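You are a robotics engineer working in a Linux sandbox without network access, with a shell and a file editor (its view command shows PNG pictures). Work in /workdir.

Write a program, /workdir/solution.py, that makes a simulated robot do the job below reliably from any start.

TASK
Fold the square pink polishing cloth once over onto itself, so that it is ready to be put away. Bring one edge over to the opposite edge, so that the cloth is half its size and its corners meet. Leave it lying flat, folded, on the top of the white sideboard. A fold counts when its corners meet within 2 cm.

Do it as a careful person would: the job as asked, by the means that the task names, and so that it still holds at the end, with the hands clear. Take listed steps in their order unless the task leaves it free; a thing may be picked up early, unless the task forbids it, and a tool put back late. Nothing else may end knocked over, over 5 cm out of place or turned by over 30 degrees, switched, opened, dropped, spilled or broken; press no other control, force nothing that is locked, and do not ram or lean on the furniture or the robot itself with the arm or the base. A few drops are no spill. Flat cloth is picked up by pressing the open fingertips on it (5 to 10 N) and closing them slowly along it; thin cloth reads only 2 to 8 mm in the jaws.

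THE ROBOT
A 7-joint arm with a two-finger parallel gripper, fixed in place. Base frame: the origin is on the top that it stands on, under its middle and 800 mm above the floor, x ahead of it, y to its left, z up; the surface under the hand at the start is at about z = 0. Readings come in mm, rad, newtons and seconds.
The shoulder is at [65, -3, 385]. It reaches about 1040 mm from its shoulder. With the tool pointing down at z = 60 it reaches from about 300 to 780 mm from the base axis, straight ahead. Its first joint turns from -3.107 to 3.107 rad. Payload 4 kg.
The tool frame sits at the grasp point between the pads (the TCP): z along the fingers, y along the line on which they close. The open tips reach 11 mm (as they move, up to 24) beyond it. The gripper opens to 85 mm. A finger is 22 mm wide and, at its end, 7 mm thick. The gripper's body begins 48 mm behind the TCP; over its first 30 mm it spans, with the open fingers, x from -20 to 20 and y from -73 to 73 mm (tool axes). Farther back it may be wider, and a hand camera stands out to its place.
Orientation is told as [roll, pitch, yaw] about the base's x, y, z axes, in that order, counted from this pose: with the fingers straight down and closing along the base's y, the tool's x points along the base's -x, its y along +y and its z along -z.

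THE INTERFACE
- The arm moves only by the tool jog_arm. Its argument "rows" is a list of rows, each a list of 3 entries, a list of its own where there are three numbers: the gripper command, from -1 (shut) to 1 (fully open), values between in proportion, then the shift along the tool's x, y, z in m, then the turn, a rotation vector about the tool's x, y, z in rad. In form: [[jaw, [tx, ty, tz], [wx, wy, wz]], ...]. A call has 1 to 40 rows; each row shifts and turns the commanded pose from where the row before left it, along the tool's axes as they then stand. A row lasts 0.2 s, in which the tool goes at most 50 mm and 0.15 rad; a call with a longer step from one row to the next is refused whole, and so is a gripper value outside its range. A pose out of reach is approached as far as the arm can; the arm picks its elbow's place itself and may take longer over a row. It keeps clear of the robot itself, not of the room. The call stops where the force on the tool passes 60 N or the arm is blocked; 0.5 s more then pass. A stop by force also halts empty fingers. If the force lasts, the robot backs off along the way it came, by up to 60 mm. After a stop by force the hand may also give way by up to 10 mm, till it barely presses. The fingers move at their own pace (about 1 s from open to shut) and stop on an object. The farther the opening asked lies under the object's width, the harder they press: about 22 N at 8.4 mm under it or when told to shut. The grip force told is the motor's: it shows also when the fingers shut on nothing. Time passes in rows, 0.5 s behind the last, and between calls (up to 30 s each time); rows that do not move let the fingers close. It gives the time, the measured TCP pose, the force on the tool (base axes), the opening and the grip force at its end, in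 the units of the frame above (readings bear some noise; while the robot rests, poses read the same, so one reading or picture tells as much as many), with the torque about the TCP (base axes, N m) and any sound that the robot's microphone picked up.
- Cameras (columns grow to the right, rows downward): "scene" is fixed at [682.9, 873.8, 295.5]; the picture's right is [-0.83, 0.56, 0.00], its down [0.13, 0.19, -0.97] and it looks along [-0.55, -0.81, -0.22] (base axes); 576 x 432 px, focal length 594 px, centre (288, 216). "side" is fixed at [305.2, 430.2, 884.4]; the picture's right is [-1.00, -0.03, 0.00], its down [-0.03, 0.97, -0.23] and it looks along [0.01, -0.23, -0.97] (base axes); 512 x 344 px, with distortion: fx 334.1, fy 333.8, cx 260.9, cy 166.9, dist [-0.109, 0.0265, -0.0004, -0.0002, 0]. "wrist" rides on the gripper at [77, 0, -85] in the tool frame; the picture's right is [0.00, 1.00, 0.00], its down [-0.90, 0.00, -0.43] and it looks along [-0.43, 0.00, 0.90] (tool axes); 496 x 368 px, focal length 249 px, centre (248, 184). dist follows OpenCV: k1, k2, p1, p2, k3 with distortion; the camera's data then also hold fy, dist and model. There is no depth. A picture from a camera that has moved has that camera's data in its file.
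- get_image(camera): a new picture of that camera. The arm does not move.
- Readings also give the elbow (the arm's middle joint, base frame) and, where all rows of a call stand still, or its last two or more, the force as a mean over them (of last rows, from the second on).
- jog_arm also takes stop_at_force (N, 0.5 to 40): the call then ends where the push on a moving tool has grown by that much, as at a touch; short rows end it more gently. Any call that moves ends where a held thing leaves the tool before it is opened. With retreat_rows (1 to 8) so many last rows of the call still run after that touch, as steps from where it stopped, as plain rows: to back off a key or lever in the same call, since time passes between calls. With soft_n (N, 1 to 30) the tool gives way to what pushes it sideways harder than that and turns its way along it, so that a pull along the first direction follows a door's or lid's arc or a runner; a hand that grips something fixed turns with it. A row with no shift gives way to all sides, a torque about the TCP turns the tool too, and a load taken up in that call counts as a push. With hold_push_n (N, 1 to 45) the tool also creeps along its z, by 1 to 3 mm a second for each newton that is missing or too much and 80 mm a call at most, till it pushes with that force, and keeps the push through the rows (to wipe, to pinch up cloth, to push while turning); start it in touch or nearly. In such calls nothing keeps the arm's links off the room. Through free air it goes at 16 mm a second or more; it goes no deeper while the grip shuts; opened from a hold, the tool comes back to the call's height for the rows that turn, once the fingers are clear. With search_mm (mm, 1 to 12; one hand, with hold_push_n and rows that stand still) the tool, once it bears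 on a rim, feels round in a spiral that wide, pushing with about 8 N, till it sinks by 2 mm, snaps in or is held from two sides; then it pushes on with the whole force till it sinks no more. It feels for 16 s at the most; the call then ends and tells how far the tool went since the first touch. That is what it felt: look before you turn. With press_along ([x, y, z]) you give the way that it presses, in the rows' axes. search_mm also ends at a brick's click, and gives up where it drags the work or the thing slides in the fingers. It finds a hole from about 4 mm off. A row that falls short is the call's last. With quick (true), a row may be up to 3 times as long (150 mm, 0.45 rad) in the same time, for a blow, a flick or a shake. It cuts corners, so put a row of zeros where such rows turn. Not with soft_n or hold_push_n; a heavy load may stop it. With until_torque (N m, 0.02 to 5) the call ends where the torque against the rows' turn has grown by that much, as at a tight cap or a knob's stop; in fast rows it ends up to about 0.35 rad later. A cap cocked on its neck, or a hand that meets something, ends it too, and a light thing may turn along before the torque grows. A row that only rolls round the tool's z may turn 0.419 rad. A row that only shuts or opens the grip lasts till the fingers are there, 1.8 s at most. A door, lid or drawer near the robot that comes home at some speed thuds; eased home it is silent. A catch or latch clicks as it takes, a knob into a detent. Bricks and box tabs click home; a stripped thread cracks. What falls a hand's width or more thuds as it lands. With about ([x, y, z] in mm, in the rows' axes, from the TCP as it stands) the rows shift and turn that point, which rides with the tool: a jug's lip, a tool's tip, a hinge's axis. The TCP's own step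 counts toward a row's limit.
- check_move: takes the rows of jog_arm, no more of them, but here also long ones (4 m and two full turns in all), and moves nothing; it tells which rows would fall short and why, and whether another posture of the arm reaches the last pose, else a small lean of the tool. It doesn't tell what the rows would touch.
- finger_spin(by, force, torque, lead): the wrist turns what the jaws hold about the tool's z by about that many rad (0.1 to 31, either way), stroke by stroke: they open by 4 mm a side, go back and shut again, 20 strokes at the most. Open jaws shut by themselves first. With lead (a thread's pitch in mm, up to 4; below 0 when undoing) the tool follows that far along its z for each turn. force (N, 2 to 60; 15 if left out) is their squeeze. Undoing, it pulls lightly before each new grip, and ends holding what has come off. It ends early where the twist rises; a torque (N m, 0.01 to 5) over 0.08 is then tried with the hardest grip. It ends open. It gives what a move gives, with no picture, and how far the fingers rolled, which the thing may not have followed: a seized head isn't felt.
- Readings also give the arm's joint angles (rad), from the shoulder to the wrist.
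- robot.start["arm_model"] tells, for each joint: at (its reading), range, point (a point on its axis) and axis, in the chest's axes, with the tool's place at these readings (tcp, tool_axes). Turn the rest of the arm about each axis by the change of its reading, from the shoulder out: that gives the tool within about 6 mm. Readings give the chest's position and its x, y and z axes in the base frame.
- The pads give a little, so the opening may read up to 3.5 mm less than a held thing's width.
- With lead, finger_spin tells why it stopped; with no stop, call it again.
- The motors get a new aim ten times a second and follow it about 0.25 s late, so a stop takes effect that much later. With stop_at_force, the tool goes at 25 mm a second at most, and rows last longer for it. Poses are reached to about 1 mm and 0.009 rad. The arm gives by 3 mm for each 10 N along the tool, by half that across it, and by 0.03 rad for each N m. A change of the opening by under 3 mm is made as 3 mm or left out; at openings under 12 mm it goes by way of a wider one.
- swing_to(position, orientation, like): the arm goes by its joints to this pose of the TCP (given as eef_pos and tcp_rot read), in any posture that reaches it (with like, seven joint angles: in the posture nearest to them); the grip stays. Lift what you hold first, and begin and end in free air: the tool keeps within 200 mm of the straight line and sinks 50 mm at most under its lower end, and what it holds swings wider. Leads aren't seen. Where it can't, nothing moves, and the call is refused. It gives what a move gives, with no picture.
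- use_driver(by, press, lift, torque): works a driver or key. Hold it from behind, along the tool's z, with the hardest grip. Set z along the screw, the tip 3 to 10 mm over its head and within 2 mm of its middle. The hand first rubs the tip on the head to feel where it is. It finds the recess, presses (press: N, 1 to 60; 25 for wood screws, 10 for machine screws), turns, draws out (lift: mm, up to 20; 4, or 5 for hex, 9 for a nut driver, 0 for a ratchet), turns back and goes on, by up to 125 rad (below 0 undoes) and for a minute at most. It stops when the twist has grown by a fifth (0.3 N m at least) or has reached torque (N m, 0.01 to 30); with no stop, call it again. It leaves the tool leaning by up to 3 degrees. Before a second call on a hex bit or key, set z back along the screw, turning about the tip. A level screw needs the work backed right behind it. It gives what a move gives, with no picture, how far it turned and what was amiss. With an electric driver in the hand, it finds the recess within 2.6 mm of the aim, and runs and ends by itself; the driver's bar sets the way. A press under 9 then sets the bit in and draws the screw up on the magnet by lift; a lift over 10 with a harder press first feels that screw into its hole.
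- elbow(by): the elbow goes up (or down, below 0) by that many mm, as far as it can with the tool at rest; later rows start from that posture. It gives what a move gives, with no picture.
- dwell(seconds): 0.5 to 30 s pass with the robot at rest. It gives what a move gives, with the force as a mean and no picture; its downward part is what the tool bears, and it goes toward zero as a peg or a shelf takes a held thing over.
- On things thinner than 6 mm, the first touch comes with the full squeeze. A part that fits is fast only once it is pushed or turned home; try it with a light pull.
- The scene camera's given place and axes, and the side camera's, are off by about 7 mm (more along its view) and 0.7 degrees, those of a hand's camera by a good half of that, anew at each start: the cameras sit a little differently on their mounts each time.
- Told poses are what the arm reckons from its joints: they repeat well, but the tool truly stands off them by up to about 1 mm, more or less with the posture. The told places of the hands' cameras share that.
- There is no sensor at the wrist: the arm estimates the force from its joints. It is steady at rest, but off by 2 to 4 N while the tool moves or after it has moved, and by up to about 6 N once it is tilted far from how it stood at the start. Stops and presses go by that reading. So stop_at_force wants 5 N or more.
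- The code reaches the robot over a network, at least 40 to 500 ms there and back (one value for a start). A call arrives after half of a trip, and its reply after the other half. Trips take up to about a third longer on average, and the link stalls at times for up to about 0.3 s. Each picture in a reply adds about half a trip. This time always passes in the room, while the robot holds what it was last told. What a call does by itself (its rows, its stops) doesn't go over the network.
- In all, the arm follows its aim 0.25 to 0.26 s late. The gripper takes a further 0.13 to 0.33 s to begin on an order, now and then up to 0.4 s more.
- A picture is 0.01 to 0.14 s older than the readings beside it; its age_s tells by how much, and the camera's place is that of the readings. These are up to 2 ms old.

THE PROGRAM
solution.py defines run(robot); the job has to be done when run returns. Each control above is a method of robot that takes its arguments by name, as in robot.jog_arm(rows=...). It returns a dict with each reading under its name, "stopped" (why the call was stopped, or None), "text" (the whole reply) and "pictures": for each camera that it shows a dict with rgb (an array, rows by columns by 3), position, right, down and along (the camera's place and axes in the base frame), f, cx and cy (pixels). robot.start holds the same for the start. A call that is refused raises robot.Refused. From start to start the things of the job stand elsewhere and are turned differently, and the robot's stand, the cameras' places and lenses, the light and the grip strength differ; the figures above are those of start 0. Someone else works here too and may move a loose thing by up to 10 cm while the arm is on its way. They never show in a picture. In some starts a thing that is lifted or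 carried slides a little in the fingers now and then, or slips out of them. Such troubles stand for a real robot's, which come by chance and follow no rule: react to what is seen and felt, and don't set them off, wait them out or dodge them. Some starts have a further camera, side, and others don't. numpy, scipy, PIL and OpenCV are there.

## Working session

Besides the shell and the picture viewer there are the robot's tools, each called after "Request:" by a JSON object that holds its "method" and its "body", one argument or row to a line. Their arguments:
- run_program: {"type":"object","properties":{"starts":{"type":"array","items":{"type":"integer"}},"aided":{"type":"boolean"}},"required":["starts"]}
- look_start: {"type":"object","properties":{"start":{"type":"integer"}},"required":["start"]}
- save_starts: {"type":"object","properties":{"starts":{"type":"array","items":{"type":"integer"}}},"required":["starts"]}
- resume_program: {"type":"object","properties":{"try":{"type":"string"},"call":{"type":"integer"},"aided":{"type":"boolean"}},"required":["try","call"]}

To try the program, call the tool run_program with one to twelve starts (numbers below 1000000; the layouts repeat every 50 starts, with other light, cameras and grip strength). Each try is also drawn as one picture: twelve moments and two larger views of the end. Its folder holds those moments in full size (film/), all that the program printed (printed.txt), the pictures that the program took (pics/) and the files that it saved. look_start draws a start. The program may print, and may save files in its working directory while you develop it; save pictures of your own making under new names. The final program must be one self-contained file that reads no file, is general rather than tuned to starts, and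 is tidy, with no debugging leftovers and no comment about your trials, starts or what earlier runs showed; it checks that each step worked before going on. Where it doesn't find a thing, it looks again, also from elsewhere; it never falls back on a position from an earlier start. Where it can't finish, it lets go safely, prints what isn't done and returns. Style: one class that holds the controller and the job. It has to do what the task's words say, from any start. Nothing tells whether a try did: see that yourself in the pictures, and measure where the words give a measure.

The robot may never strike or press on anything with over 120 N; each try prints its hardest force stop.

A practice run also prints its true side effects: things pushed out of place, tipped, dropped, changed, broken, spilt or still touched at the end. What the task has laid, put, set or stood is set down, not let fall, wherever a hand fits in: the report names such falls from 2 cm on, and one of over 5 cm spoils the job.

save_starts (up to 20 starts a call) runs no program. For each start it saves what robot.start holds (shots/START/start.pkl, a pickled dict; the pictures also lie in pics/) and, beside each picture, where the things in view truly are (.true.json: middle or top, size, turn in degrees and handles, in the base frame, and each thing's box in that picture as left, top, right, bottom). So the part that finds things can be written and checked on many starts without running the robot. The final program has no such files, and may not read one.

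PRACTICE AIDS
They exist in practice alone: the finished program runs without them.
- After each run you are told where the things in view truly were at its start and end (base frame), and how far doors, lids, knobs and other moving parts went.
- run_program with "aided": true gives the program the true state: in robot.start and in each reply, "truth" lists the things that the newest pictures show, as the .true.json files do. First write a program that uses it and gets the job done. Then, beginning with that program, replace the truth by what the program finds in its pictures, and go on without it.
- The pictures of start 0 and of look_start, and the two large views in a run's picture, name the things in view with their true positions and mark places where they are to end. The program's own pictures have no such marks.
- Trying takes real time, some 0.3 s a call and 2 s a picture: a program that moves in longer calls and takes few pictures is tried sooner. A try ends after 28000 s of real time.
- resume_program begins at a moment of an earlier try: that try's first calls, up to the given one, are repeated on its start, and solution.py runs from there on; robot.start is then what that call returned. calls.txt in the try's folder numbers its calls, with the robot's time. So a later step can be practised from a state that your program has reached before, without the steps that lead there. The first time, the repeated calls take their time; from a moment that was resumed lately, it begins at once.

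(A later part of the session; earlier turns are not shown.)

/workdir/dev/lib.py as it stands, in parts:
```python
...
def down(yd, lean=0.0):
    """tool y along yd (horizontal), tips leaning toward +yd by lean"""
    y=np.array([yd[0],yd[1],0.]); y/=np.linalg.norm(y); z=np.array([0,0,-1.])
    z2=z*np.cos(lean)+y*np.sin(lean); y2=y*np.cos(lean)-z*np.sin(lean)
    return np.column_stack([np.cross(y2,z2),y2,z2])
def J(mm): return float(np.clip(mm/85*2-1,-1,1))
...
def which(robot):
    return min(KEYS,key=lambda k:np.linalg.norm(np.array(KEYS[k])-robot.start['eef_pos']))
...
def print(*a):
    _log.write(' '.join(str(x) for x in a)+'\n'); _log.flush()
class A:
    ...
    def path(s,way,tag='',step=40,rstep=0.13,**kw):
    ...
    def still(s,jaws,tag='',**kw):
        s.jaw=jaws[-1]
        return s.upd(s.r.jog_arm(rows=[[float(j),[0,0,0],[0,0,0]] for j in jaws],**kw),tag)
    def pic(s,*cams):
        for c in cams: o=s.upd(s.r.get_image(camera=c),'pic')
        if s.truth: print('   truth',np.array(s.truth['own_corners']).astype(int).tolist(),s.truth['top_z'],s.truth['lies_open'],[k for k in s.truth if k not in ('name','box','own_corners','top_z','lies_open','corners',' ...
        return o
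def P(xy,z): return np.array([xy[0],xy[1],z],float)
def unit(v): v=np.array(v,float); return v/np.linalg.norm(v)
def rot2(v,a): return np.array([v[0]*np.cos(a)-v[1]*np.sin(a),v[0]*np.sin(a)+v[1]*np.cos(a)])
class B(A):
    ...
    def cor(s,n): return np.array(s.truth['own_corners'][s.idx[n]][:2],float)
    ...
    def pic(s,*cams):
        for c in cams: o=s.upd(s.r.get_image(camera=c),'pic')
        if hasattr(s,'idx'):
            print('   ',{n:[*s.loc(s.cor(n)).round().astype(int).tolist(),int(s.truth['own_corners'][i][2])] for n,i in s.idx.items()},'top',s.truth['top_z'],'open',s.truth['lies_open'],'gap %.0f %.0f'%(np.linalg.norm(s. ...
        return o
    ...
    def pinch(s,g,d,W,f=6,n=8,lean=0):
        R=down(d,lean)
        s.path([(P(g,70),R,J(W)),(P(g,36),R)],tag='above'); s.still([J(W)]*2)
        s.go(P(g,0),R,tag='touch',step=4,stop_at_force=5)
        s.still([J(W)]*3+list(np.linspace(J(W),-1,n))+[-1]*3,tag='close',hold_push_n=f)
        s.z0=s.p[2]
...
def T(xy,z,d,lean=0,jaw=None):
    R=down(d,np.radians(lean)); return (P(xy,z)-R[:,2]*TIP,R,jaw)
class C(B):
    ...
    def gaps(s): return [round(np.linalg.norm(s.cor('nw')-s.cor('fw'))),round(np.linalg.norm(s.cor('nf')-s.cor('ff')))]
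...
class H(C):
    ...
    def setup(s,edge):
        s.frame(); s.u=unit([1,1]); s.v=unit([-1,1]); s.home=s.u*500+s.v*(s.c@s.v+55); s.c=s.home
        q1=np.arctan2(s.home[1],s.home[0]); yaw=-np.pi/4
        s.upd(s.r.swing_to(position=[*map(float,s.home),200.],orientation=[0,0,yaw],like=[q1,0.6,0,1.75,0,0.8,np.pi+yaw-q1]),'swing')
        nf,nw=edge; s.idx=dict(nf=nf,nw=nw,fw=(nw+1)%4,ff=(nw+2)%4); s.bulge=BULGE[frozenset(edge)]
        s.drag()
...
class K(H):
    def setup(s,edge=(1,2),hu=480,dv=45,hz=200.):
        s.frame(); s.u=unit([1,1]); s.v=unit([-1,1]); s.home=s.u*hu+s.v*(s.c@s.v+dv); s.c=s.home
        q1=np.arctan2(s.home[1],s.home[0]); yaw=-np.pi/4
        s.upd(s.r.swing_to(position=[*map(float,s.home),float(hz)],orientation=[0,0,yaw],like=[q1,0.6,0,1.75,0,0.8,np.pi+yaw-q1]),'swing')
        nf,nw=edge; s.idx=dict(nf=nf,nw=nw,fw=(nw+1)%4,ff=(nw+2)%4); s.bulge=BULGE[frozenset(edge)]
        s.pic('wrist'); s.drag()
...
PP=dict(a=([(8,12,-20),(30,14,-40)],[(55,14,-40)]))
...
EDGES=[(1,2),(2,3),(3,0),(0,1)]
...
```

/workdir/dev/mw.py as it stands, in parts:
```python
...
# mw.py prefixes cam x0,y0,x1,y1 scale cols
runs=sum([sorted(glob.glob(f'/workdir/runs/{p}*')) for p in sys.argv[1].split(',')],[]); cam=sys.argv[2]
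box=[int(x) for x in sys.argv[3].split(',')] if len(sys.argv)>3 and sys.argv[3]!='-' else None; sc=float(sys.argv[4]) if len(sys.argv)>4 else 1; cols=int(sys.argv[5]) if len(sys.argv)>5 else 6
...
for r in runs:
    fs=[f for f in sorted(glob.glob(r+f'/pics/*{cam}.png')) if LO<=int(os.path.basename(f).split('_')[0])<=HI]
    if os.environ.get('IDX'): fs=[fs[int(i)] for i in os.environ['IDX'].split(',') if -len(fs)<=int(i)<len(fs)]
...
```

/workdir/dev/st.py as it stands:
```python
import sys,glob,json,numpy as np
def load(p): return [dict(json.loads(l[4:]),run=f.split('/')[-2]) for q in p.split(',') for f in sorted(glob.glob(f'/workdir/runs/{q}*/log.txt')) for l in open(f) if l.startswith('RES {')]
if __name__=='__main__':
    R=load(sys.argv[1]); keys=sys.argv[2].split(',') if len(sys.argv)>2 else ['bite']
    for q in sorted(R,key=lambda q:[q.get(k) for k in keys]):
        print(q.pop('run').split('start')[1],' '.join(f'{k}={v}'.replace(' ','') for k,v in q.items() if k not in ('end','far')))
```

```bash
cd /workdir; for i in 1 2 3 4 5; do echo "--- e$i"; cat dev/e$i.py; done
```

```text
--- e1
def run(robot):
    a=A(robot); print(a.truth)
    C=np.array(a.truth['corners'])[:,:2]; c=C.mean(0)
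    mids=(C+np.roll(C,-1,0))/2
    i=np.argmin(mids@[1,1]); m0=mids[i]; m1=mids[(i+2)%4]
    u=(m1-m0)/np.linalg.norm(m1-m0); v=np.array([-u[1],u[0]]); L=np.linalg.norm(m1-m0)
    R=down(u)
    a.go(P(c-20*u+60*v,230),R,tag='look'); a.pic('wrist')
    W=40
    g=m0+u*(W/2+6)
    a.go(P(g,45),R,J(W),tag='above'); a.still([J(W)]*3); a.pic('wrist')
    o=a.go(P(g,0),R,tag='touch',step=4,stop_at_force=6); print(o['text'])
    o=a.still([J(W)]*5,tag='press',hold_push_n=7); print(o['text'])
    o=a.still(list(np.linspace(J(W),-1,12))+[-1]*3,tag='close',hold_push_n=7); print(o['text'])
    a.pic('wrist','scene')
    z0=a.p[2]
    a.go(P(g,z0+30),R,tag='lift',step=10); a.pic('wrist','scene')
    e=m1-u*20; r=np.linalg.norm(e-g)/2; cc=(g+e)/2
    ths=np.linspace(0,np.pi,19)
    for seg in (ths[2:7],ths[7:11],ths[11:15],ths[15:]):
        a.path([(P(cc-u*r*np.cos(t),z0+4+r*0.9*np.sin(t)),R) for t in seg],tag='arc',step=12); a.pic('wrist','scene','side')
    a.still([J(40)]*5,tag='open'); a.pic('wrist','scene')
    a.go(P(e,100),R,step=15); a.go(P(c+20*u+60*v,230),R,1.0); a.pic('wrist','scene','side')
--- e2
def carry(a,g,e,d0,d1,h,lean=0,zend=6,npic=3,bulge=(0,0)):
    a0=np.arctan2(d0[1],d0[0]); da=(np.arctan2(d1[1],d1[0])-a0+np.pi)%(2*np.pi)-np.pi
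    ths=np.linspace(0,np.pi,19)[1:]
    for seg in np.array_split(ths,npic):
        way=[]
        for t in seg:
            f=(1-np.cos(t))/2
            way.append((P(g+(e-g)*f+np.array(bulge)*np.sin(t),a.z0+zend*f+h*np.sin(t)),down(rot2([1,0],a0+da*f),lean*f)))
        a.path(way,tag='arc',step=14); a.pic('wrist','scene')
def run(robot):
    a=B(robot); a.frame(); u,v=a.u,a.v
    W=30
    A0=a.cor('nw'); d=a.D(1,1); g=A0+d*12
    a.pinch(g,d,W); a.pic('wrist','scene')
    d1=a.D(1,-1)
    carry(a,g,a.cor('fw')-d1*12,d,d1,85)
    a.still([J(30)]*4,tag='open'); a.pic('wrist','scene'); a.look()
--- e3
def run(robot):
    a=B(robot); a.frame(); u,v=a.u,a.v
    W=30
    A0=a.cor('nf'); d=a.D(1,-1); g=A0+d*12
    a.pinch(g,d,W); a.pic('wrist','scene')
    # remaining, inward, height, closing angle (deg, from fold dir toward outside)
    plan=[(200,15,45,-35),(160,20,65,-20),(120,20,70,0),(85,18,60,15),(55,14,45,30),(30,11,28,40),(15,9,15,45),(9,9,6,45),(9,9,6,45)]
    for rem,inw,h,ang in plan:
        T=a.cor('ff'); out=unit(T-a.cor('fw')); f=np.array([out[1],-out[0]])
        q=T-f*rem-out*inw
        a.go(P(q,a.z0+h),down(rot2(f,np.radians(ang))),step=10,tag='c'); a.pic('wrist','scene')
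    a.still([J(30)]*4,tag='open'); a.pic('wrist','scene'); a.look()
--- e4
def run(robot):
    a=B(robot); a.frame(); u,v=a.u,a.v
    h={15:20,11:35,19:55}[which(robot)]; print('h',h)
    W=30
    m0=(a.cor('nf')+a.cor('nw'))/2; g=m0+u*(8-4)
    a.pinch(g,u,W); a.pic('wrist','scene')
    s0=a.loc(g)[0]
    for s,hh in [(15,min(h,30)),(45,h),(80,h),(120,h),(170,h),(215,6)]:
        a.go(P(a.W(s0+s,0),a.z0+hh),step=8,tag='c'); a.pic('scene')
    a.still([J(30)]*4,tag='open'); a.look()
--- e5
def run(robot):
    a=B(robot); a.frame(); u,v=a.u,a.v
    W=24
    for bite in (4,8,12,16):
        print('bite',bite)
        m0=(a.cor('nf')+a.cor('nw'))/2-7.5*u; g=m0+u*(bite-W/2)
        a.pinch(g,u,W); a.pic('wrist')
        a.go(P(g+u*15,a.z0+22),step=8,tag='c'); a.pic('wrist','scene')
        a.go(P(g+u*45,a.z0+30),step=8,tag='c'); a.pic('scene')
        a.path([(P(g+u*15,a.z0+22),None),(P(g,a.z0+5),None),(P(g+u*5,a.z0+3),None)],step=8); a.still([J(24)]*4); a.go(P(g,70)); a.pic('scene')
```

```bash
cd /workdir; ls runs/020_start856/pics | head -60 | tr '\n' ' '; python3 - <<'E'
import json,cv2,numpy as np,glob
# rectified view of the fresh cloth from start pictures
import pickle
ims=[]
for k in (0,2,9):
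    s=pickle.load(open(f'/workdir/shots/{k}/start.pkl','rb'))
    t=json.load(open(glob.glob(f'/workdir/shots/{k}/pics/*wrist.true.json')[0]))
    t=t['things'] if isinstance(t,dict) else t
    c=[x for x in t if x['name']=='polishing cloth']
    print(k,c)
E
```

```text
000_scene.json 000_scene.png 000_side.json 000_side.png 000_wrist.json 000_wrist.png 002_wrist.json 002_wrist.png 009_wrist.json 009_wrist.png 015_wrist.json 015_wrist.png 017_wrist.json 017_wrist.png 019_wrist.json 019_wrist.png 020_scene.json 020_scene.png 026_wrist.json 026_wrist.png 033_wrist.json 033_wrist.png 040_wrist.json 040_wrist.png 042_wrist.json 042_wrist.png 044_wrist.json 044_wrist.png 045_scene.json 045_scene.png 051_wrist.json 051_wrist.png 058_wrist.json 058_wrist.png 065_wrist.json 065_wrist.png 067_wrist.json 067_wrist.png 069_wrist.json 069_wrist.png 070_scene.json 070_scene.png 076_wrist.json 076_wrist.png 083_wrist.json 083_wrist.png 089_wrist.json 089_wrist.png 091_wrist.json 091_wrist.png 093_wrist.json 093_wrist.png 094_scene.json 094_scene.png 100_wrist.json 100_wrist.png 0 [{'name': 'polishing cloth', 'centre': [403.0, 273.0, 1.0], 'corners': [[408.0, 107.0, 1.0], [571.0, 282.0, 1.0], [396.0, 448.0, 1.0], [233.0, 274.0, 1.0]], 'top_z': 2.0, 'own_corners': [[396.0, 448.0, 1.0], [233.0, 274.0, 1.0], [408.0, 107.0, 1.0], [571.0, 282.0, 1.0]], 'lies_open': 1.0, 'box': [89, 150, 293, 316]}]
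2 [{'name': 'polishing cloth', 'centre': [474.0, 344.0, 1.0], 'corners': [[479.0, 178.0, 1.0], [642.0, 352.0, 1.0], [467.0, 519.0, 1.0], [304.0, 345.0, 1.0]], 'top_z': 2.0, 'own_corners': [[467.0, 519.0, 1.0], [304.0, 345.0, 1.0], [479.0, 178.0, 1.0], [642.0, 352.0, 1.0]], 'lies_open': 1.0, 'box': [64, 162, 269, 326]}]
9 [{'name': 'polishing cloth', 'centre': [474.0, 344.0, 1.0], 'corners': [[479.0, 178.0, 1.0], [642.0, 352.0, 1.0], [467.0, 519.0, 1.0], [304.0, 345.0, 1.0]], 'top_z': 2.0, 'own_corners': [[467.0, 519.0, 1.0], [304.0, 345.0, 1.0], [479.0, 178.0, 1.0], [642.0, 352.0, 1.0]], 'lies_open': 1.0, 'box': [140, 215, 284, 350]}]
```

```bash
cd /workdir; python3 - <<'E'
import cv2,glob,numpy as np
rows=[]
for r in ('856','656'):
    fs=sorted(glob.glob(f'runs/020_start{r}/pics/*scene.png'))[1:]
    row=[]
    for f in fs:
        import json
        c=json.load(open(f.replace('.png','.json')))
        p=np.array([350,290,20.])-c['position']; x=c['cx']+c['f']*p@c['right']/(p@c['along']); y=c['cy']+c['f']*p@c['down']/(p@c['along'])
        im=cv2.imread(f); im=cv2.getRectSubPix(im,(260,130),(float(x),float(y)))
        row.append(cv2.resize(im,None,fx=1.7,fy=1.7,interpolation=cv2.INTER_CUBIC))
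    rows.append(np.hstack(row))
for r in ('856',):
    fs=sorted(glob.glob(f'runs/020_start{r}/pics/*wrist.png'))
    ix=[i for i,f in enumerate(fs) if f[-13:-10] in ('017','042','067','091')]
    rows.append(np.hstack([cv2.resize(cv2.imread(fs[i]),(442,328),interpolation=cv2.INTER_AREA) for i in ix]))
cv2.imwrite('pics/m.png',np.vstack(rows))
E
```

```text
(no output)
```

View /workdir/pics/m.png

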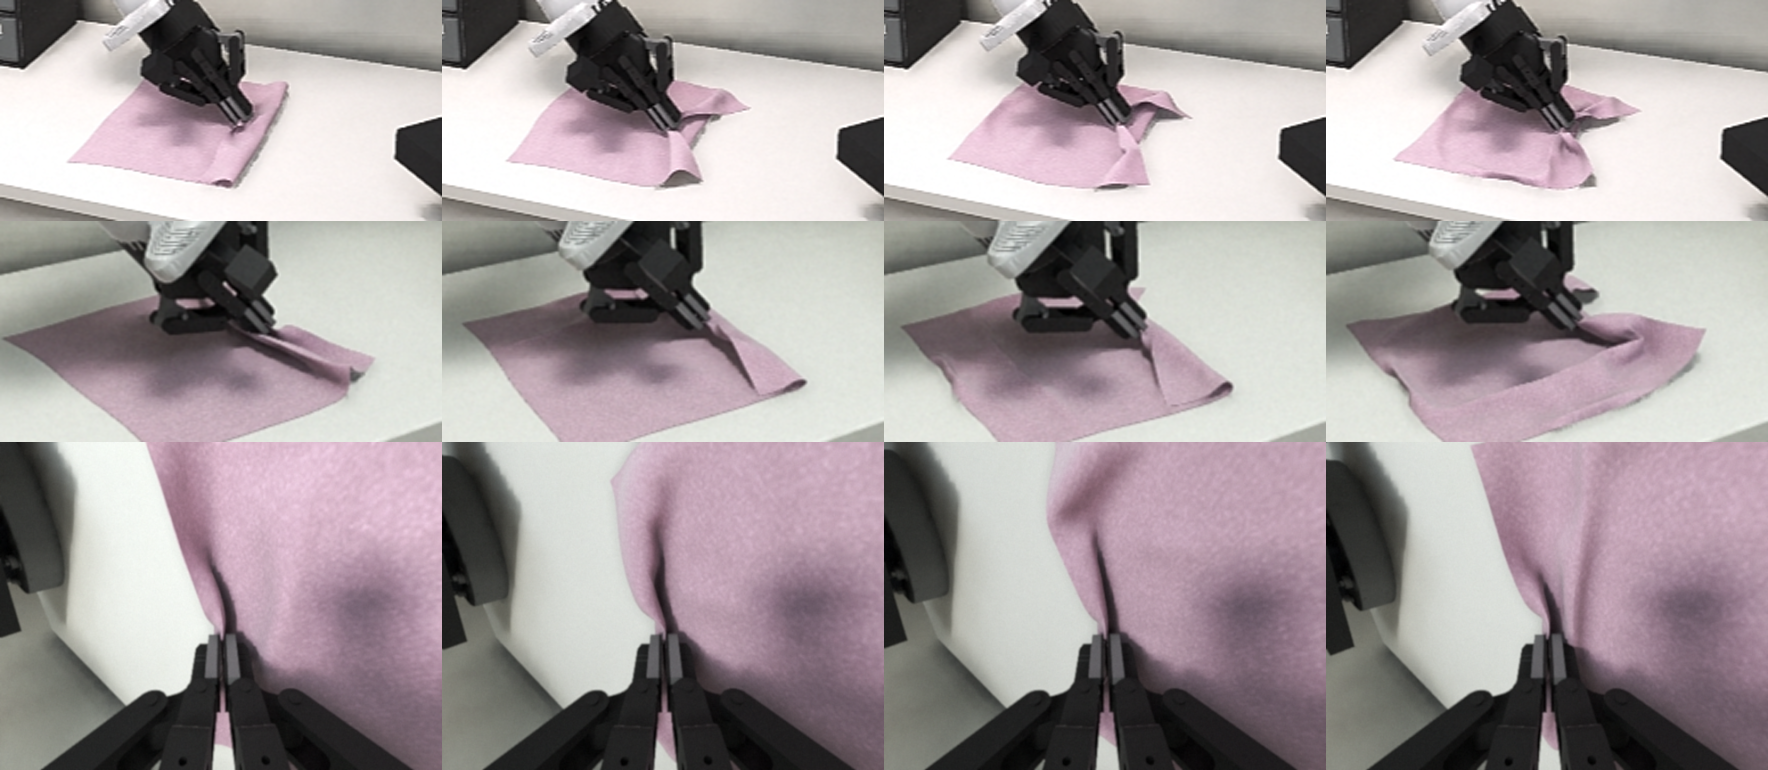

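```bash
cd /workdir; ls runs/016_start256/film runs/016_start256/pics | tr '\n' ' '; python3 - <<'E'
import cv2,glob,numpy as np
fs=sorted(glob.glob('runs/016_start256/pics/*wrist.png'))
ims=[cv2.imread(f) for f in fs[-6:]]
gs=sorted(glob.glob('runs/016_start256/film/*.png'))
a=np.vstack([np.hstack(ims[:3]),np.hstack(ims[3:])])
cv2.imwrite('pics/m.png',a)
E
```

```text
runs/016_start256/film: 00_0s.png 01_6s.png 02_12s.png 03_24s.png 04_32s.png 05_38s.png 06_44s.png 07_50s.png 08_56s.png 09_61s.png 10_67s.png 11_68s.png  runs/016_start256/pics: 000_scene.json 000_scene.png 000_side.json 000_side.png 000_wrist.json 000_wrist.png 002_wrist.json 002_wrist.png 008_wrist.json 008_wrist.png 015_wrist.json 015_wrist.png 017_wrist.json 017_wrist.png 019_wrist.json 019_wrist.png 022_wrist.json 022_wrist.png 026_wrist.json 026_wrist.png 032_wrist.json 032_wrist.png 054_wrist.json 054_wrist.png 
```

View /workdir/pics/m.png

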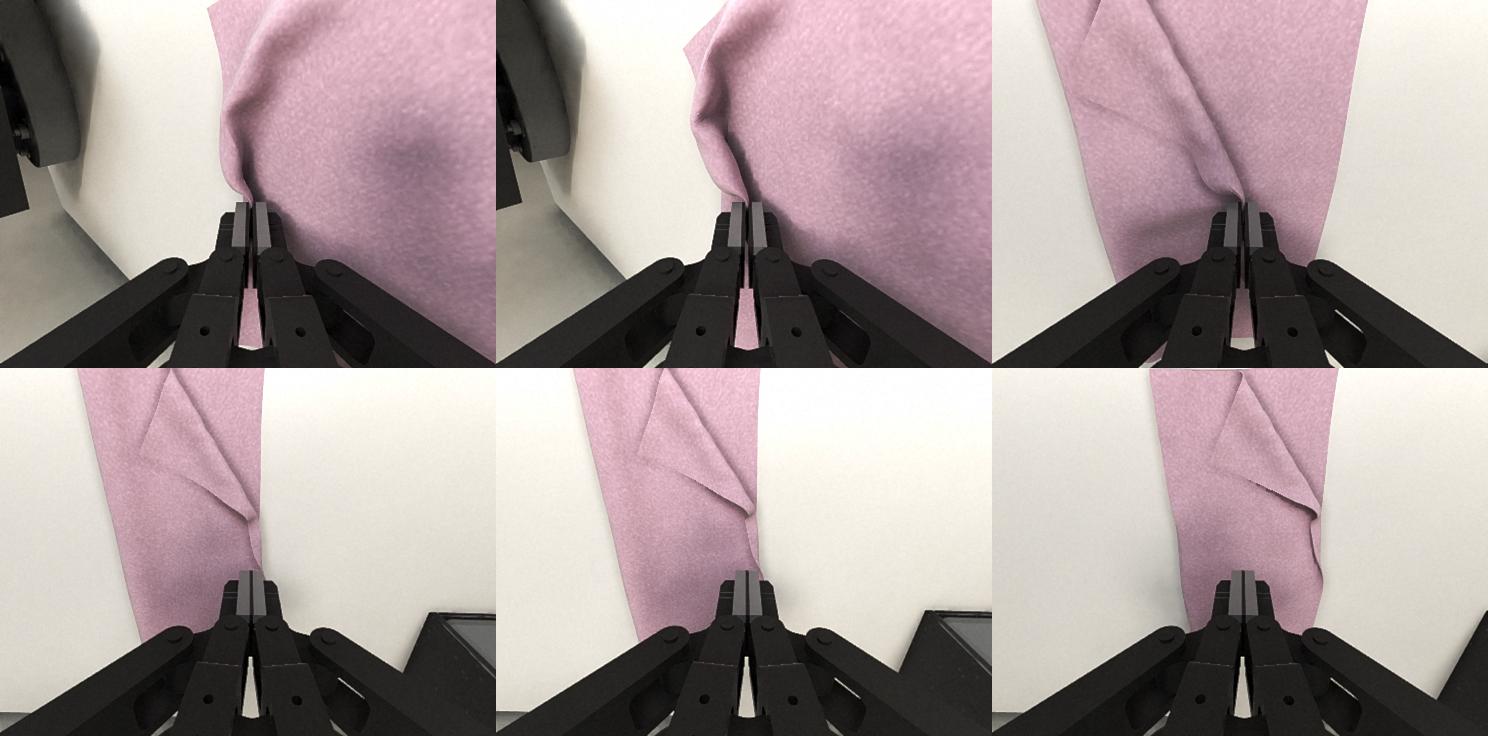

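```bash
cd /workdir; cat >> dev/lib.py <<'E'
def seeded(robot):
    import zlib
    return np.random.default_rng(zlib.crc32(robot.start['pictures']['scene']['rgb'].tobytes())+SEED)
def relc(a,g,u,m=1):
    o=[]
    for n in ('nw','nf')[::m]:
        d=a.cor(n)-g; o.append([round(float(d@u)),m*round(float(d@rot2(u,np.pi/2))),int(a.truth['own_corners'][a.idx[n]][2])])
    return o
def farframe(a):
    """middle of near edge and fold direction, from the far corners"""
    u=unit(rot2(a.cor('ff')-a.cor('fw'),-np.pi/2)); return (a.cor('ff')+a.cor('fw'))/2,u
E
cat > dev/e17.py <<'E'
SEED=17
def run(robot):
    k=which(robot); q={0:dict(e=0,S=45,L=95),6:dict(e=1,S=45,L=95),12:dict(e=2,S=65,L=100),9:dict(e=3,S=35,L=100)}[k]
    a=K(robot); a.setup(edge=EDGES[q['e']],hu=515,hz=110); m=1 if q['e']%2==0 else -1
    F,u=farframe(a); D=(F-(a.cor('nf')+a.cor('nw'))/2)@u
    for n,sg in (('nf',1),('nw',-1))[::m]:
        F,u=farframe(a); v=rot2(u,np.pi/2)
        g=a.cor(n)-v*sg*(120-q['L'])+u*(22-15-a.bulge*0.3)
        a.pinch(g,u,30); print('w',a.last['width']); a.pic('wrist')
        a.path([T(g+u*x,h,u,l) for x,h,l in [(8,12,-15),(25,14,-30),(q['S'],8,-30)]],step=8); a.pic('scene')
        a.still([J(25)]*3); a.go(P(a.p,80),down(u)); a.go(P(a.home,160)); a.pic('wrist','scene')
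    F,u=farframe(a); g=F-u*(D+a.bulge-7)
    a.pinch(g,u,30); q['w']=a.last['width']; a.pic('wrist','scene')
    go=lambda pts,**kw:a.path([T(g+u*x,h,u,l) for x,h,l in pts],step=8,**kw)
    go(PP['a'][0]); a.pic('scene'); q['A']=relc(a,g,u,m)
    go(PP['a'][1]); a.pic('scene'); q['B']=relc(a,g,u,m)
    go([(85,16,-35),(125,16,-20)]); a.pic('scene'); q['C']=relc(a,g,u,m)
    far=((a.cor('fw')+a.cor('ff'))/2-g)@u-6
    go([(175,14,0),(far,6,0)])
    a.still([J(30)]*3); a.go(P(a.p,100),jaw=-1); a.go(P(g+u*170,160)); a.pic('wrist','scene'); q['g']=a.gaps(); q['top']=a.truth['top_z']
    print('RES',json.dumps(q))
E
cat dev/lib.py dev/e17.py > solution.py
cat > dev/ms.py <<'E'
import sys,glob,cv2,json,numpy as np,os
# ms.py prefixes cam scale : crops round the cloth, one row per run
runs=sum([sorted(glob.glob(f'/workdir/runs/{p}*')) for p in sys.argv[1].split(',')],[]); cam=sys.argv[2]; W=int(sys.argv[3]); cols=int(sys.argv[4]) if len(sys.argv)>4 else 0
rows=[]
for r in runs:
    fs=sorted(glob.glob(r+f'/pics/*{cam}.png'))[1:]; row=[]
    if os.environ.get('IDX'): fs=[fs[int(i)] for i in os.environ['IDX'].split(',') if -len(fs)<=int(i)<len(fs)]
    for f in fs:
        c=json.load(open(f.replace('.png','.json'))); im=cv2.imread(f)
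        h=cv2.cvtColor(im,cv2.COLOR_BGR2LAB)[...,1]; mk=(h>np.median(h)+9).astype(np.uint8); n,l,st,ce=cv2.connectedComponentsWithStats(mk)
        p=np.array(eval(os.environ.get('AT','[360,340,15.]')),float)-c['position']; z=p@c['along']; x=c['cx']+c['f']*p@c['right']/z; y=c['cy']+c['f']*p@c['down']/z
        w=int(c['f']*400/z); im=cv2.getRectSubPix(im,(w,int(w*(.6 if cam=='scene' else .9))),(float(x),float(y)))
        im=cv2.resize(im,(W,int(W*(.6 if cam=='scene' else .9))),interpolation=cv2.INTER_CUBIC); cv2.putText(im,os.path.basename(r)[9:]+'/'+os.path.basename(f)[:3],(3,12),0,0.42,(255,0,0),1); row.append(im)
    if cols:
        for i in range(0,len(row),cols): rows.append(row[i:i+cols])
    else: rows.append(row)
n=max(map(len,rows)); z=[r for r in rows if r][0][0]*0
cv2.imwrite('/workdir/pics/m.png',np.vstack([np.hstack(r+[z]*(n-len(r))) for r in rows]))
E
```

```text
(no output)
```

Request:
{"method": "run_program", "body": {
  "starts": [0,6,9,12],
  "aided": true
}}

```text
start 0: the program ran to its end; ended at 81 s after 49 calls; force stops 0; side effects: none; picture: runs/021_start0/film.png
truly, at the start (base frame, mm): polishing cloth middle [403.0, 273.0, 1.0], its own corners [[396.0, 448.0, 1.0], [233.0, 274.0, 1.0], [408.0, 107.0, 1.0], [571.0, 282.0, 1.0]], 100% lying open; sideboard top top [370.0, 266.0, 0.0], turned -135.0 degrees; top sideboard drawer middle [324.0, 313.0, -170.0], slid to 0.0 (shut 0.0, open 308.0)
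truly, at the end (base frame, mm): polishing cloth middle [391.0, 327.0, 2.0], its own corners [[391.0, 498.0, 1.0], [261.0, 370.0, 14.0], [419.0, 200.0, 16.0], [554.0, 320.0, 1.0]], 86% lying open; sideboard top top [370.0, 266.0, 0.0], turned -135.0 degrees; second right findings cabinet drawer middle [664.0, 403.0, 175.0], slid to 0.0 (shut 0.0, open 125.0); third right findings cabinet drawer middle [664.0, 403.0, 102.0], slid to 0.0 (shut 0.0, open 125.0); top right findings cabinet drawer middle [664.0, 403.0, 248.0], slid to 0.0 (shut 0.0, open 125.0); bottom right findings cabinet drawer middle [664.0, 403.0, 29.0], slid to 0.0 (shut 0.0, open 125.0); second third findings cabinet drawer middle [733.0, 472.0, 175.0], slid to 0.0 (shut 0.0, open 125.0); third third findings cabinet drawer middle [733.0, 472.0, 102.0], slid to 0.0 (shut 0.0, open 125.0); top third findings cabinet drawer middle [733.0, 472.0, 248.0], slid to 0.0 (shut 0.0, open 125.0); top sideboard drawer middle [324.0, 313.0, -170.0], slid to 0.0 (shut 0.0, open 308.0); bottom third findings cabinet drawer middle [733.0, 472.0, 29.0], slid to 0.0 (shut 0.0, open 125.0); second second findings cabinet drawer middle [801.0, 540.0, 175.0], slid to 0.0 (shut 0.0, open 125.0); third second findings cabinet drawer middle [801.0, 540.0, 102.0], slid to 0.0 (shut 0.0, open 125.0); top second findings cabinet drawer middle [801.0, 540.0, 248.0], slid to 0.0 (shut 0.0, open 125.0); bottom second findings cabinet drawer middle [801.0, 540.0, 29.0], slid to 0.0 (shut 0.0, open 125.0)
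truly, parts that move: top sideboard drawer slides from 0 (shut) to 308 (open) mm: 0 at the start, 0 to 0 on the way, 0 at the end; third right findings cabinet drawer slides from 0 (shut) to 125 (open) mm: 0 at the start, 0 to 0 on the way, 0 at the end; second right findings cabinet drawer slides from 0 (shut) to 125 (open) mm: 0 at the start, 0 to 0 on the way, 0 at the end; bottom right findings cabinet drawer slides from 0 (shut) to 125 (open) mm: 0 at the start, 0 to 0 on the way, 0 at the end; top right findings cabinet drawer slides from 0 (shut) to 125 (open) mm: 0 at the start, 0 to 0 on the way, 0 at the end; third third findings cabinet drawer slides from 0 (shut) to 125 (open) mm: 0 at the start, 0 to 0 on the way, 0 at the end; second third findings cabinet drawer slides from 0 (shut) to 125 (open) mm: 0 at the start, 0 to 0 on the way, 0 at the end; bottom third findings cabinet drawer slides from 0 (shut) to 125 (open) mm: 0 at the start, 0 to 0 on the way, 0 at the end

start 6: the program ran to its end; ended at 88 s after 49 calls; force stops 0; side effects: none; picture: runs/021_start6/film.png
truly, at the start (base frame, mm): polishing cloth middle [439.0, 309.0, 1.0], its own corners [[431.0, 484.0, 1.0], [268.0, 309.0, 1.0], [443.0, 143.0, 1.0], [606.0, 317.0, 1.0]], 100% lying open; sideboard top top [406.0, 301.0, 0.0], turned -135.0 degrees
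truly, at the end (base frame, mm): polishing cloth middle [392.0, 325.0, 2.0], its own corners [[561.0, 350.0, 1.0], [366.0, 488.0, 1.0], [262.0, 342.0, 10.0], [422.0, 180.0, 1.0]], 86% lying open; sideboard top top [406.0, 301.0, 0.0], turned -135.0 degrees; third right findings cabinet drawer middle [700.0, 438.0, 102.0], slid to 0.0 (shut 0.0, open 125.0); bottom right findings cabinet drawer middle [700.0, 438.0, 29.0], slid to 0.0 (shut 0.0, open 125.0); top sideboard drawer middle [359.0, 348.0, -170.0], slid to 0.0 (shut 0.0, open 308.0)
truly, parts that move: top sideboard drawer slides from 0 (shut) to 308 (open) mm: 0 at the start, 0 to 0 on the way, 0 at the end; bottom right findings cabinet drawer slides from 0 (shut) to 125 (open) mm: 0 at the start, 0 to 0 on the way, 0 at the end; third right findings cabinet drawer slides from 0 (shut) to 125 (open) mm: 0 at the start, 0 to 0 on the way, 0 at the end

start 9: the program ran to its end; ended at 82 s after 49 calls; force stops 0; side effects: none; picture: runs/021_start9/film.png
truly, at the start (base frame, mm): polishing cloth middle [474.0, 344.0, 1.0], its own corners [[467.0, 519.0, 1.0], [304.0, 345.0, 1.0], [479.0, 178.0, 1.0], [642.0, 352.0, 1.0]], 100% lying open; sideboard top top [441.0, 337.0, 0.0], turned -135.0 degrees
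truly, at the end (base frame, mm): polishing cloth middle [431.0, 363.0, 4.0], its own corners [[358.0, 406.0, 1.0], [539.0, 331.0, 4.0], [554.0, 325.0, 1.0], [376.0, 484.0, 1.0]], 49% lying open; sideboard top top [441.0, 337.0, 0.0], turned -135.0 degrees; second right findings cabinet drawer middle [735.0, 474.0, 175.0], slid to 0.0 (shut 0.0, open 125.0); third right findings cabinet drawer middle [735.0, 474.0, 102.0], slid to 0.0 (shut 0.0, open 125.0); top sideboard drawer middle [394.0, 383.0, -170.0], slid to 0.0 (shut 0.0, open 308.0); top right findings cabinet drawer middle [735.0, 474.0, 248.0], slid to 0.0 (shut 0.0, open 125.0); bottom right findings cabinet drawer middle [735.0, 474.0, 29.0], slid to 0.0 (shut 0.0, open 125.0); second third findings cabinet drawer middle [803.0, 542.0, 175.0], slid to 0.0 (shut 0.0, open 125.0); third third findings cabinet drawer middle [803.0, 542.0, 102.0], slid to 0.0 (shut 0.0, open 125.0); top third findings cabinet drawer middle [803.0, 542.0, 248.0], slid to 0.0 (shut 0.0, open 125.0); bottom third findings cabinet drawer middle [803.0, 542.0, 29.0], slid to 0.0 (shut 0.0, open 125.0)
truly, parts that move: top sideboard drawer slides from 0 (shut) to 308 (open) mm: 0 at the start, 0 to 0 on the way, 0 at the end; third right findings cabinet drawer slides from 0 (shut) to 125 (open) mm: 0 at the start, 0 to 0 on the way, 0 at the end; second right findings cabinet drawer slides from 0 (shut) to 125 (open) mm: 0 at the start, 0 to 0 on the way, 0 at the end; bottom right findings cabinet drawer slides from 0 (shut) to 125 (open) mm: 0 at the start, 0 to 0 on the way, 0 at the end; top right findings cabinet drawer slides from 0 (shut) to 125 (open) mm: 0 at the start, 0 to 0 on the way, 0 at the end; bottom third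 findings cabinet drawer slides from 0 (shut) to 125 (open) mm: 0 at the start, 0 to 0 on the way, 0 at the end; third third findings cabinet drawer slides from 0 (shut) to 125 (open) mm: 0 at the start, 0 to 0 on the way, 0 at the end; second third findings cabinet drawer slides from 0 (shut) to 125 (open) mm: 0 at the start, 0 to 0 on the way, 0 at the end

start 12: the program ran to its end; ended at 91 s after 54 calls; force stops 0; side effects: none; picture: runs/021_start12/film.png
truly, at the start (base frame, mm): polishing cloth middle [439.0, 309.0, 1.0], its own corners [[431.0, 484.0, 1.0], [268.0, 309.0, 1.0], [443.0, 143.0, 1.0], [606.0, 317.0, 1.0]], 100% lying open; sideboard top top [406.0, 301.0, 0.0], turned -135.0 degrees
truly, at the end (base frame, mm): polishing cloth middle [408.0, 362.0, 2.0], its own corners [[482.0, 245.0, 13.0], [571.0, 379.0, 1.0], [374.0, 519.0, 1.0], [290.0, 382.0, 12.0]], 84% lying open; sideboard top top [406.0, 301.0, 0.0], turned -135.0 degrees; second right findings cabinet drawer middle [700.0, 438.0, 175.0], slid to 0.0 (shut 0.0, open 125.0); third right findings cabinet drawer middle [700.0, 438.0, 102.0], slid to 0.0 (shut 0.0, open 125.0); top right findings cabinet drawer middle [700.0, 438.0, 248.0], slid to 0.0 (shut 0.0, open 125.0); bottom right findings cabinet drawer middle [700.0, 438.0, 29.0], slid to 0.0 (shut 0.0, open 125.0); top sideboard drawer middle [359.0, 348.0, -170.0], slid to 0.0 (shut 0.0, open 308.0); second third findings cabinet drawer middle [768.0, 507.0, 175.0], slid to 0.0 (shut 0.0, open 125.0); third third findings cabinet drawer middle [768.0, 507.0, 102.0], slid to 0.0 (shut 0.0, open 125.0); top third findings cabinet drawer middle [768.0, 507.0, 248.0], slid to 0.0 (shut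 0.0, open 125.0); bottom third findings cabinet drawer middle [768.0, 507.0, 29.0], slid to 0.0 (shut 0.0, open 125.0)
truly, parts that move: top sideboard drawer slides from 0 (shut) to 308 (open) mm: 0 at the start, 0 to 0 on the way, 0 at the end; third right findings cabinet drawer slides from 0 (shut) to 125 (open) mm: 0 at the start, 0 to 0 on the way, 0 at the end; second right findings cabinet drawer slides from 0 (shut) to 125 (open) mm: 0 at the start, 0 to 0 on the way, 0 at the end; bottom right findings cabinet drawer slides from 0 (shut) to 125 (open) mm: 0 at the start, 0 to 0 on the way, 0 at the end; top right findings cabinet drawer slides from 0 (shut) to 125 (open) mm: 0 at the start, 0 to 0 on the way, 0 at the end; third third findings cabinet drawer slides from 0 (shut) to 125 (open) mm: 0 at the start, 0 to 0 on the way, 0 at the end; second third findings cabinet drawer slides from 0 (shut) to 125 (open) mm: 0 at the start, 0 to 0 on the way, 0 at the end; bottom third findings cabinet drawer slides from 0 (shut) to 125 (open) mm: 0 at the start, 0 to 0 on the way, 0 at the end
```

```bash
cd /workdir; python3 dev/st.py 021 e; grep -h -o "elbow v [-0-9]*" runs/021*/log.txt | sort -k3 -n | head -2; IDX=1,3,4,5,6,7,8 python3 dev/ms.py 021 scene 280
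```

```text
0 e=0 S=45 L=95 w=0.0 A=[[59,-117,16],[57,112,16]] B=[[59,-118,17],[57,114,15]] C=[[59,-118,16],[57,114,15]] g=[181,182] top=16.0
6 e=1 S=45 L=95 w=0.0 A=[[66,-118,9],[22,108,1]] B=[[63,-120,10],[23,104,1]] C=[[63,-120,10],[23,104,1]] g=[220,179] top=21.0
12 e=2 S=65 L=100 w=11.9 A=[[73,-126,13],[73,110,12]] B=[[73,-126,13],[73,110,12]] C=[[73,-126,13],[73,110,12]] g=[161,161] top=15.0
9 e=3 S=35 L=100 w=1.6 A=[[42,-114,10],[27,102,29]] B=[[63,-114,10],[72,99,1]] C=[[105,-108,2],[129,99,1]] g=[16,80] top=24.0
elbow v -161
elbow v -157
```

View /workdir/pics/m.png

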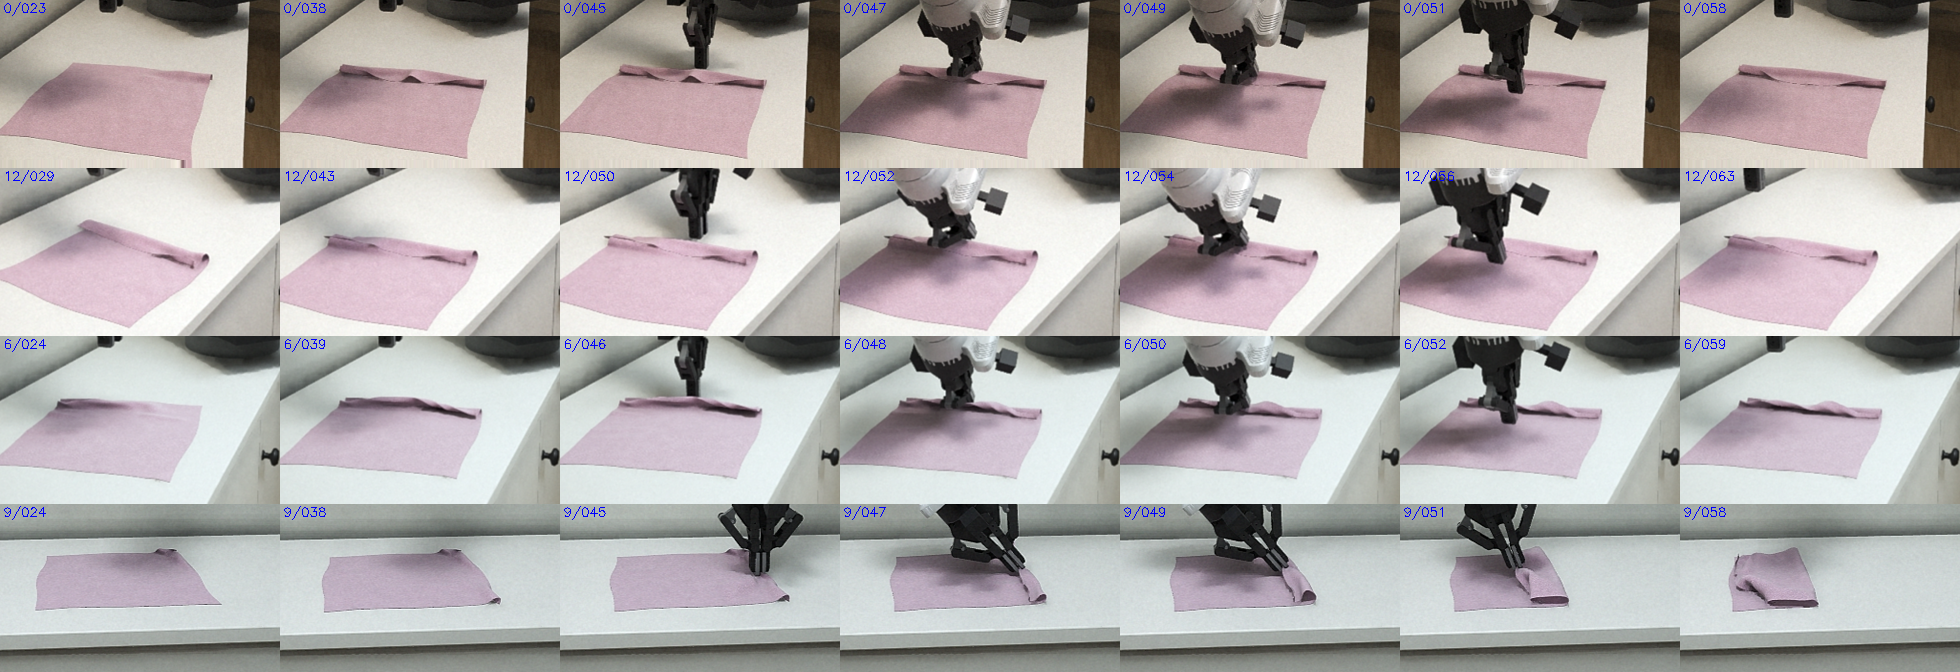

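```bash
cd /workdir; grep -h "'nw'\|'nf'" runs/021_start12/log.txt | head -9 | cut -c1-150
cat > dev/e18.py <<'E'
SEED=18
def run(robot):
    r=seeded(robot); k=which(robot)
    q={0:dict(e=0,off=100),1:dict(e=0,off=70),2:dict(e=0,off=45),3:dict(e=0,off=25),4:dict(e=2,off=70),5:dict(e=2,off=45),6:dict(e=1,off=70),8:dict(e=3,off=70)}[k]
    a=K(robot); a.setup(edge=EDGES[q['e']],hu=500,hz=110); m=1 if q['e']%2==0 else -1
    F,u=farframe(a); v=rot2(u,np.pi/2)
    g=(a.cor('nf')+a.cor('nw'))/2+v*m*q['off']+u*(21.5-15-a.bulge*(1-(q['off']/120)**2))
    a.pinch(g,u,30); q['w']=a.last['width']; a.pic('wrist')
    go=lambda pts,**kw:a.path([T(g+u*x,h,u,l) for x,h,l in pts],step=8,**kw)
    go(PP['a'][0]); a.pic('scene'); q['A']=relc(a,g,u,m)
    go(PP['a'][1]); a.pic('scene'); q['B']=relc(a,g,u,m)
    go([(85,16,-35)]); a.pic('scene'); q['C']=relc(a,g,u,m)
    go([(125,16,-20)]); a.pic('scene'); q['D']=relc(a,g,u,m)
    far=((a.cor('fw')+a.cor('ff'))/2-g)@u-6
    go([(175,14,0),(far,6,0)]); a.pic('scene'); q['E']=relc(a,g,u,m)
    a.still([J(30)]*3); a.go(P(a.p,100),jaw=-1); a.go(P(a.home+u*60,160)); a.pic('wrist','scene'); q['g']=a.gaps()[::m]; q['top']=a.truth['top_z']
    print('RES',json.dumps(q))
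E
cat dev/lib.py dev/e18.py > solution.py
```

```text
    {'nf': [138, -162, 1], 'nw': [132, 80, 1], 'fw': [-107, 71, 1], 'ff': [-101, -170, 1]} top 2.0 open 1.0 gap 239 238
    {'nf': [115, 124, 1], 'nw': [-126, 115, 1], 'fw': [-115, -124, 1], 'ff': [127, -114, 1]} top 3.0 open 1.0 gap 239 239
    {'nf': [-116, 122, 1], 'nw': [-120, -119, 1], 'fw': [119, -122, 1], 'ff': [124, 120, 1]} top 3.0 open 1.0 gap 239 240
    {'nf': [-115, 117, 1], 'nw': [-126, -117, 1], 'fw': [113, -113, 1], 'ff': [109, 129, 1]} top 9.0 open 1.0 gap 239 224
    {'nf': [-52, 117, 7], 'nw': [-69, -118, 11], 'fw': [111, -114, 1], 'ff': [115, 128, 1]} top 16.0 open 0.86 gap 180 167
    {'nf': [-38, 120, 12], 'nw': [-67, -116, 6], 'fw': [111, -118, 1], 'ff': [121, 124, 1]} top 15.0 open 0.87 gap 177 159
    {'nf': [-39, 117, 12], 'nw': [-60, -116, 8], 'fw': [101, -125, 1], 'ff': [121, 115, 1]} top 15.0 open 0.83 gap 161 160
    {'nf': [-40, 106, 12], 'nw': [10, -117, 10], 'fw': [151, -96, 1], 'ff': [116, 142, 1]} top 24.0 open 0.79 gap 143 160
    {'nf': [-40, 108, 12], 'nw': [-1, -125, 13], 'fw': [157, -93, 1], 'ff': [116, 145, 1]} top 15.0 open 0.84 gap 161 161
```

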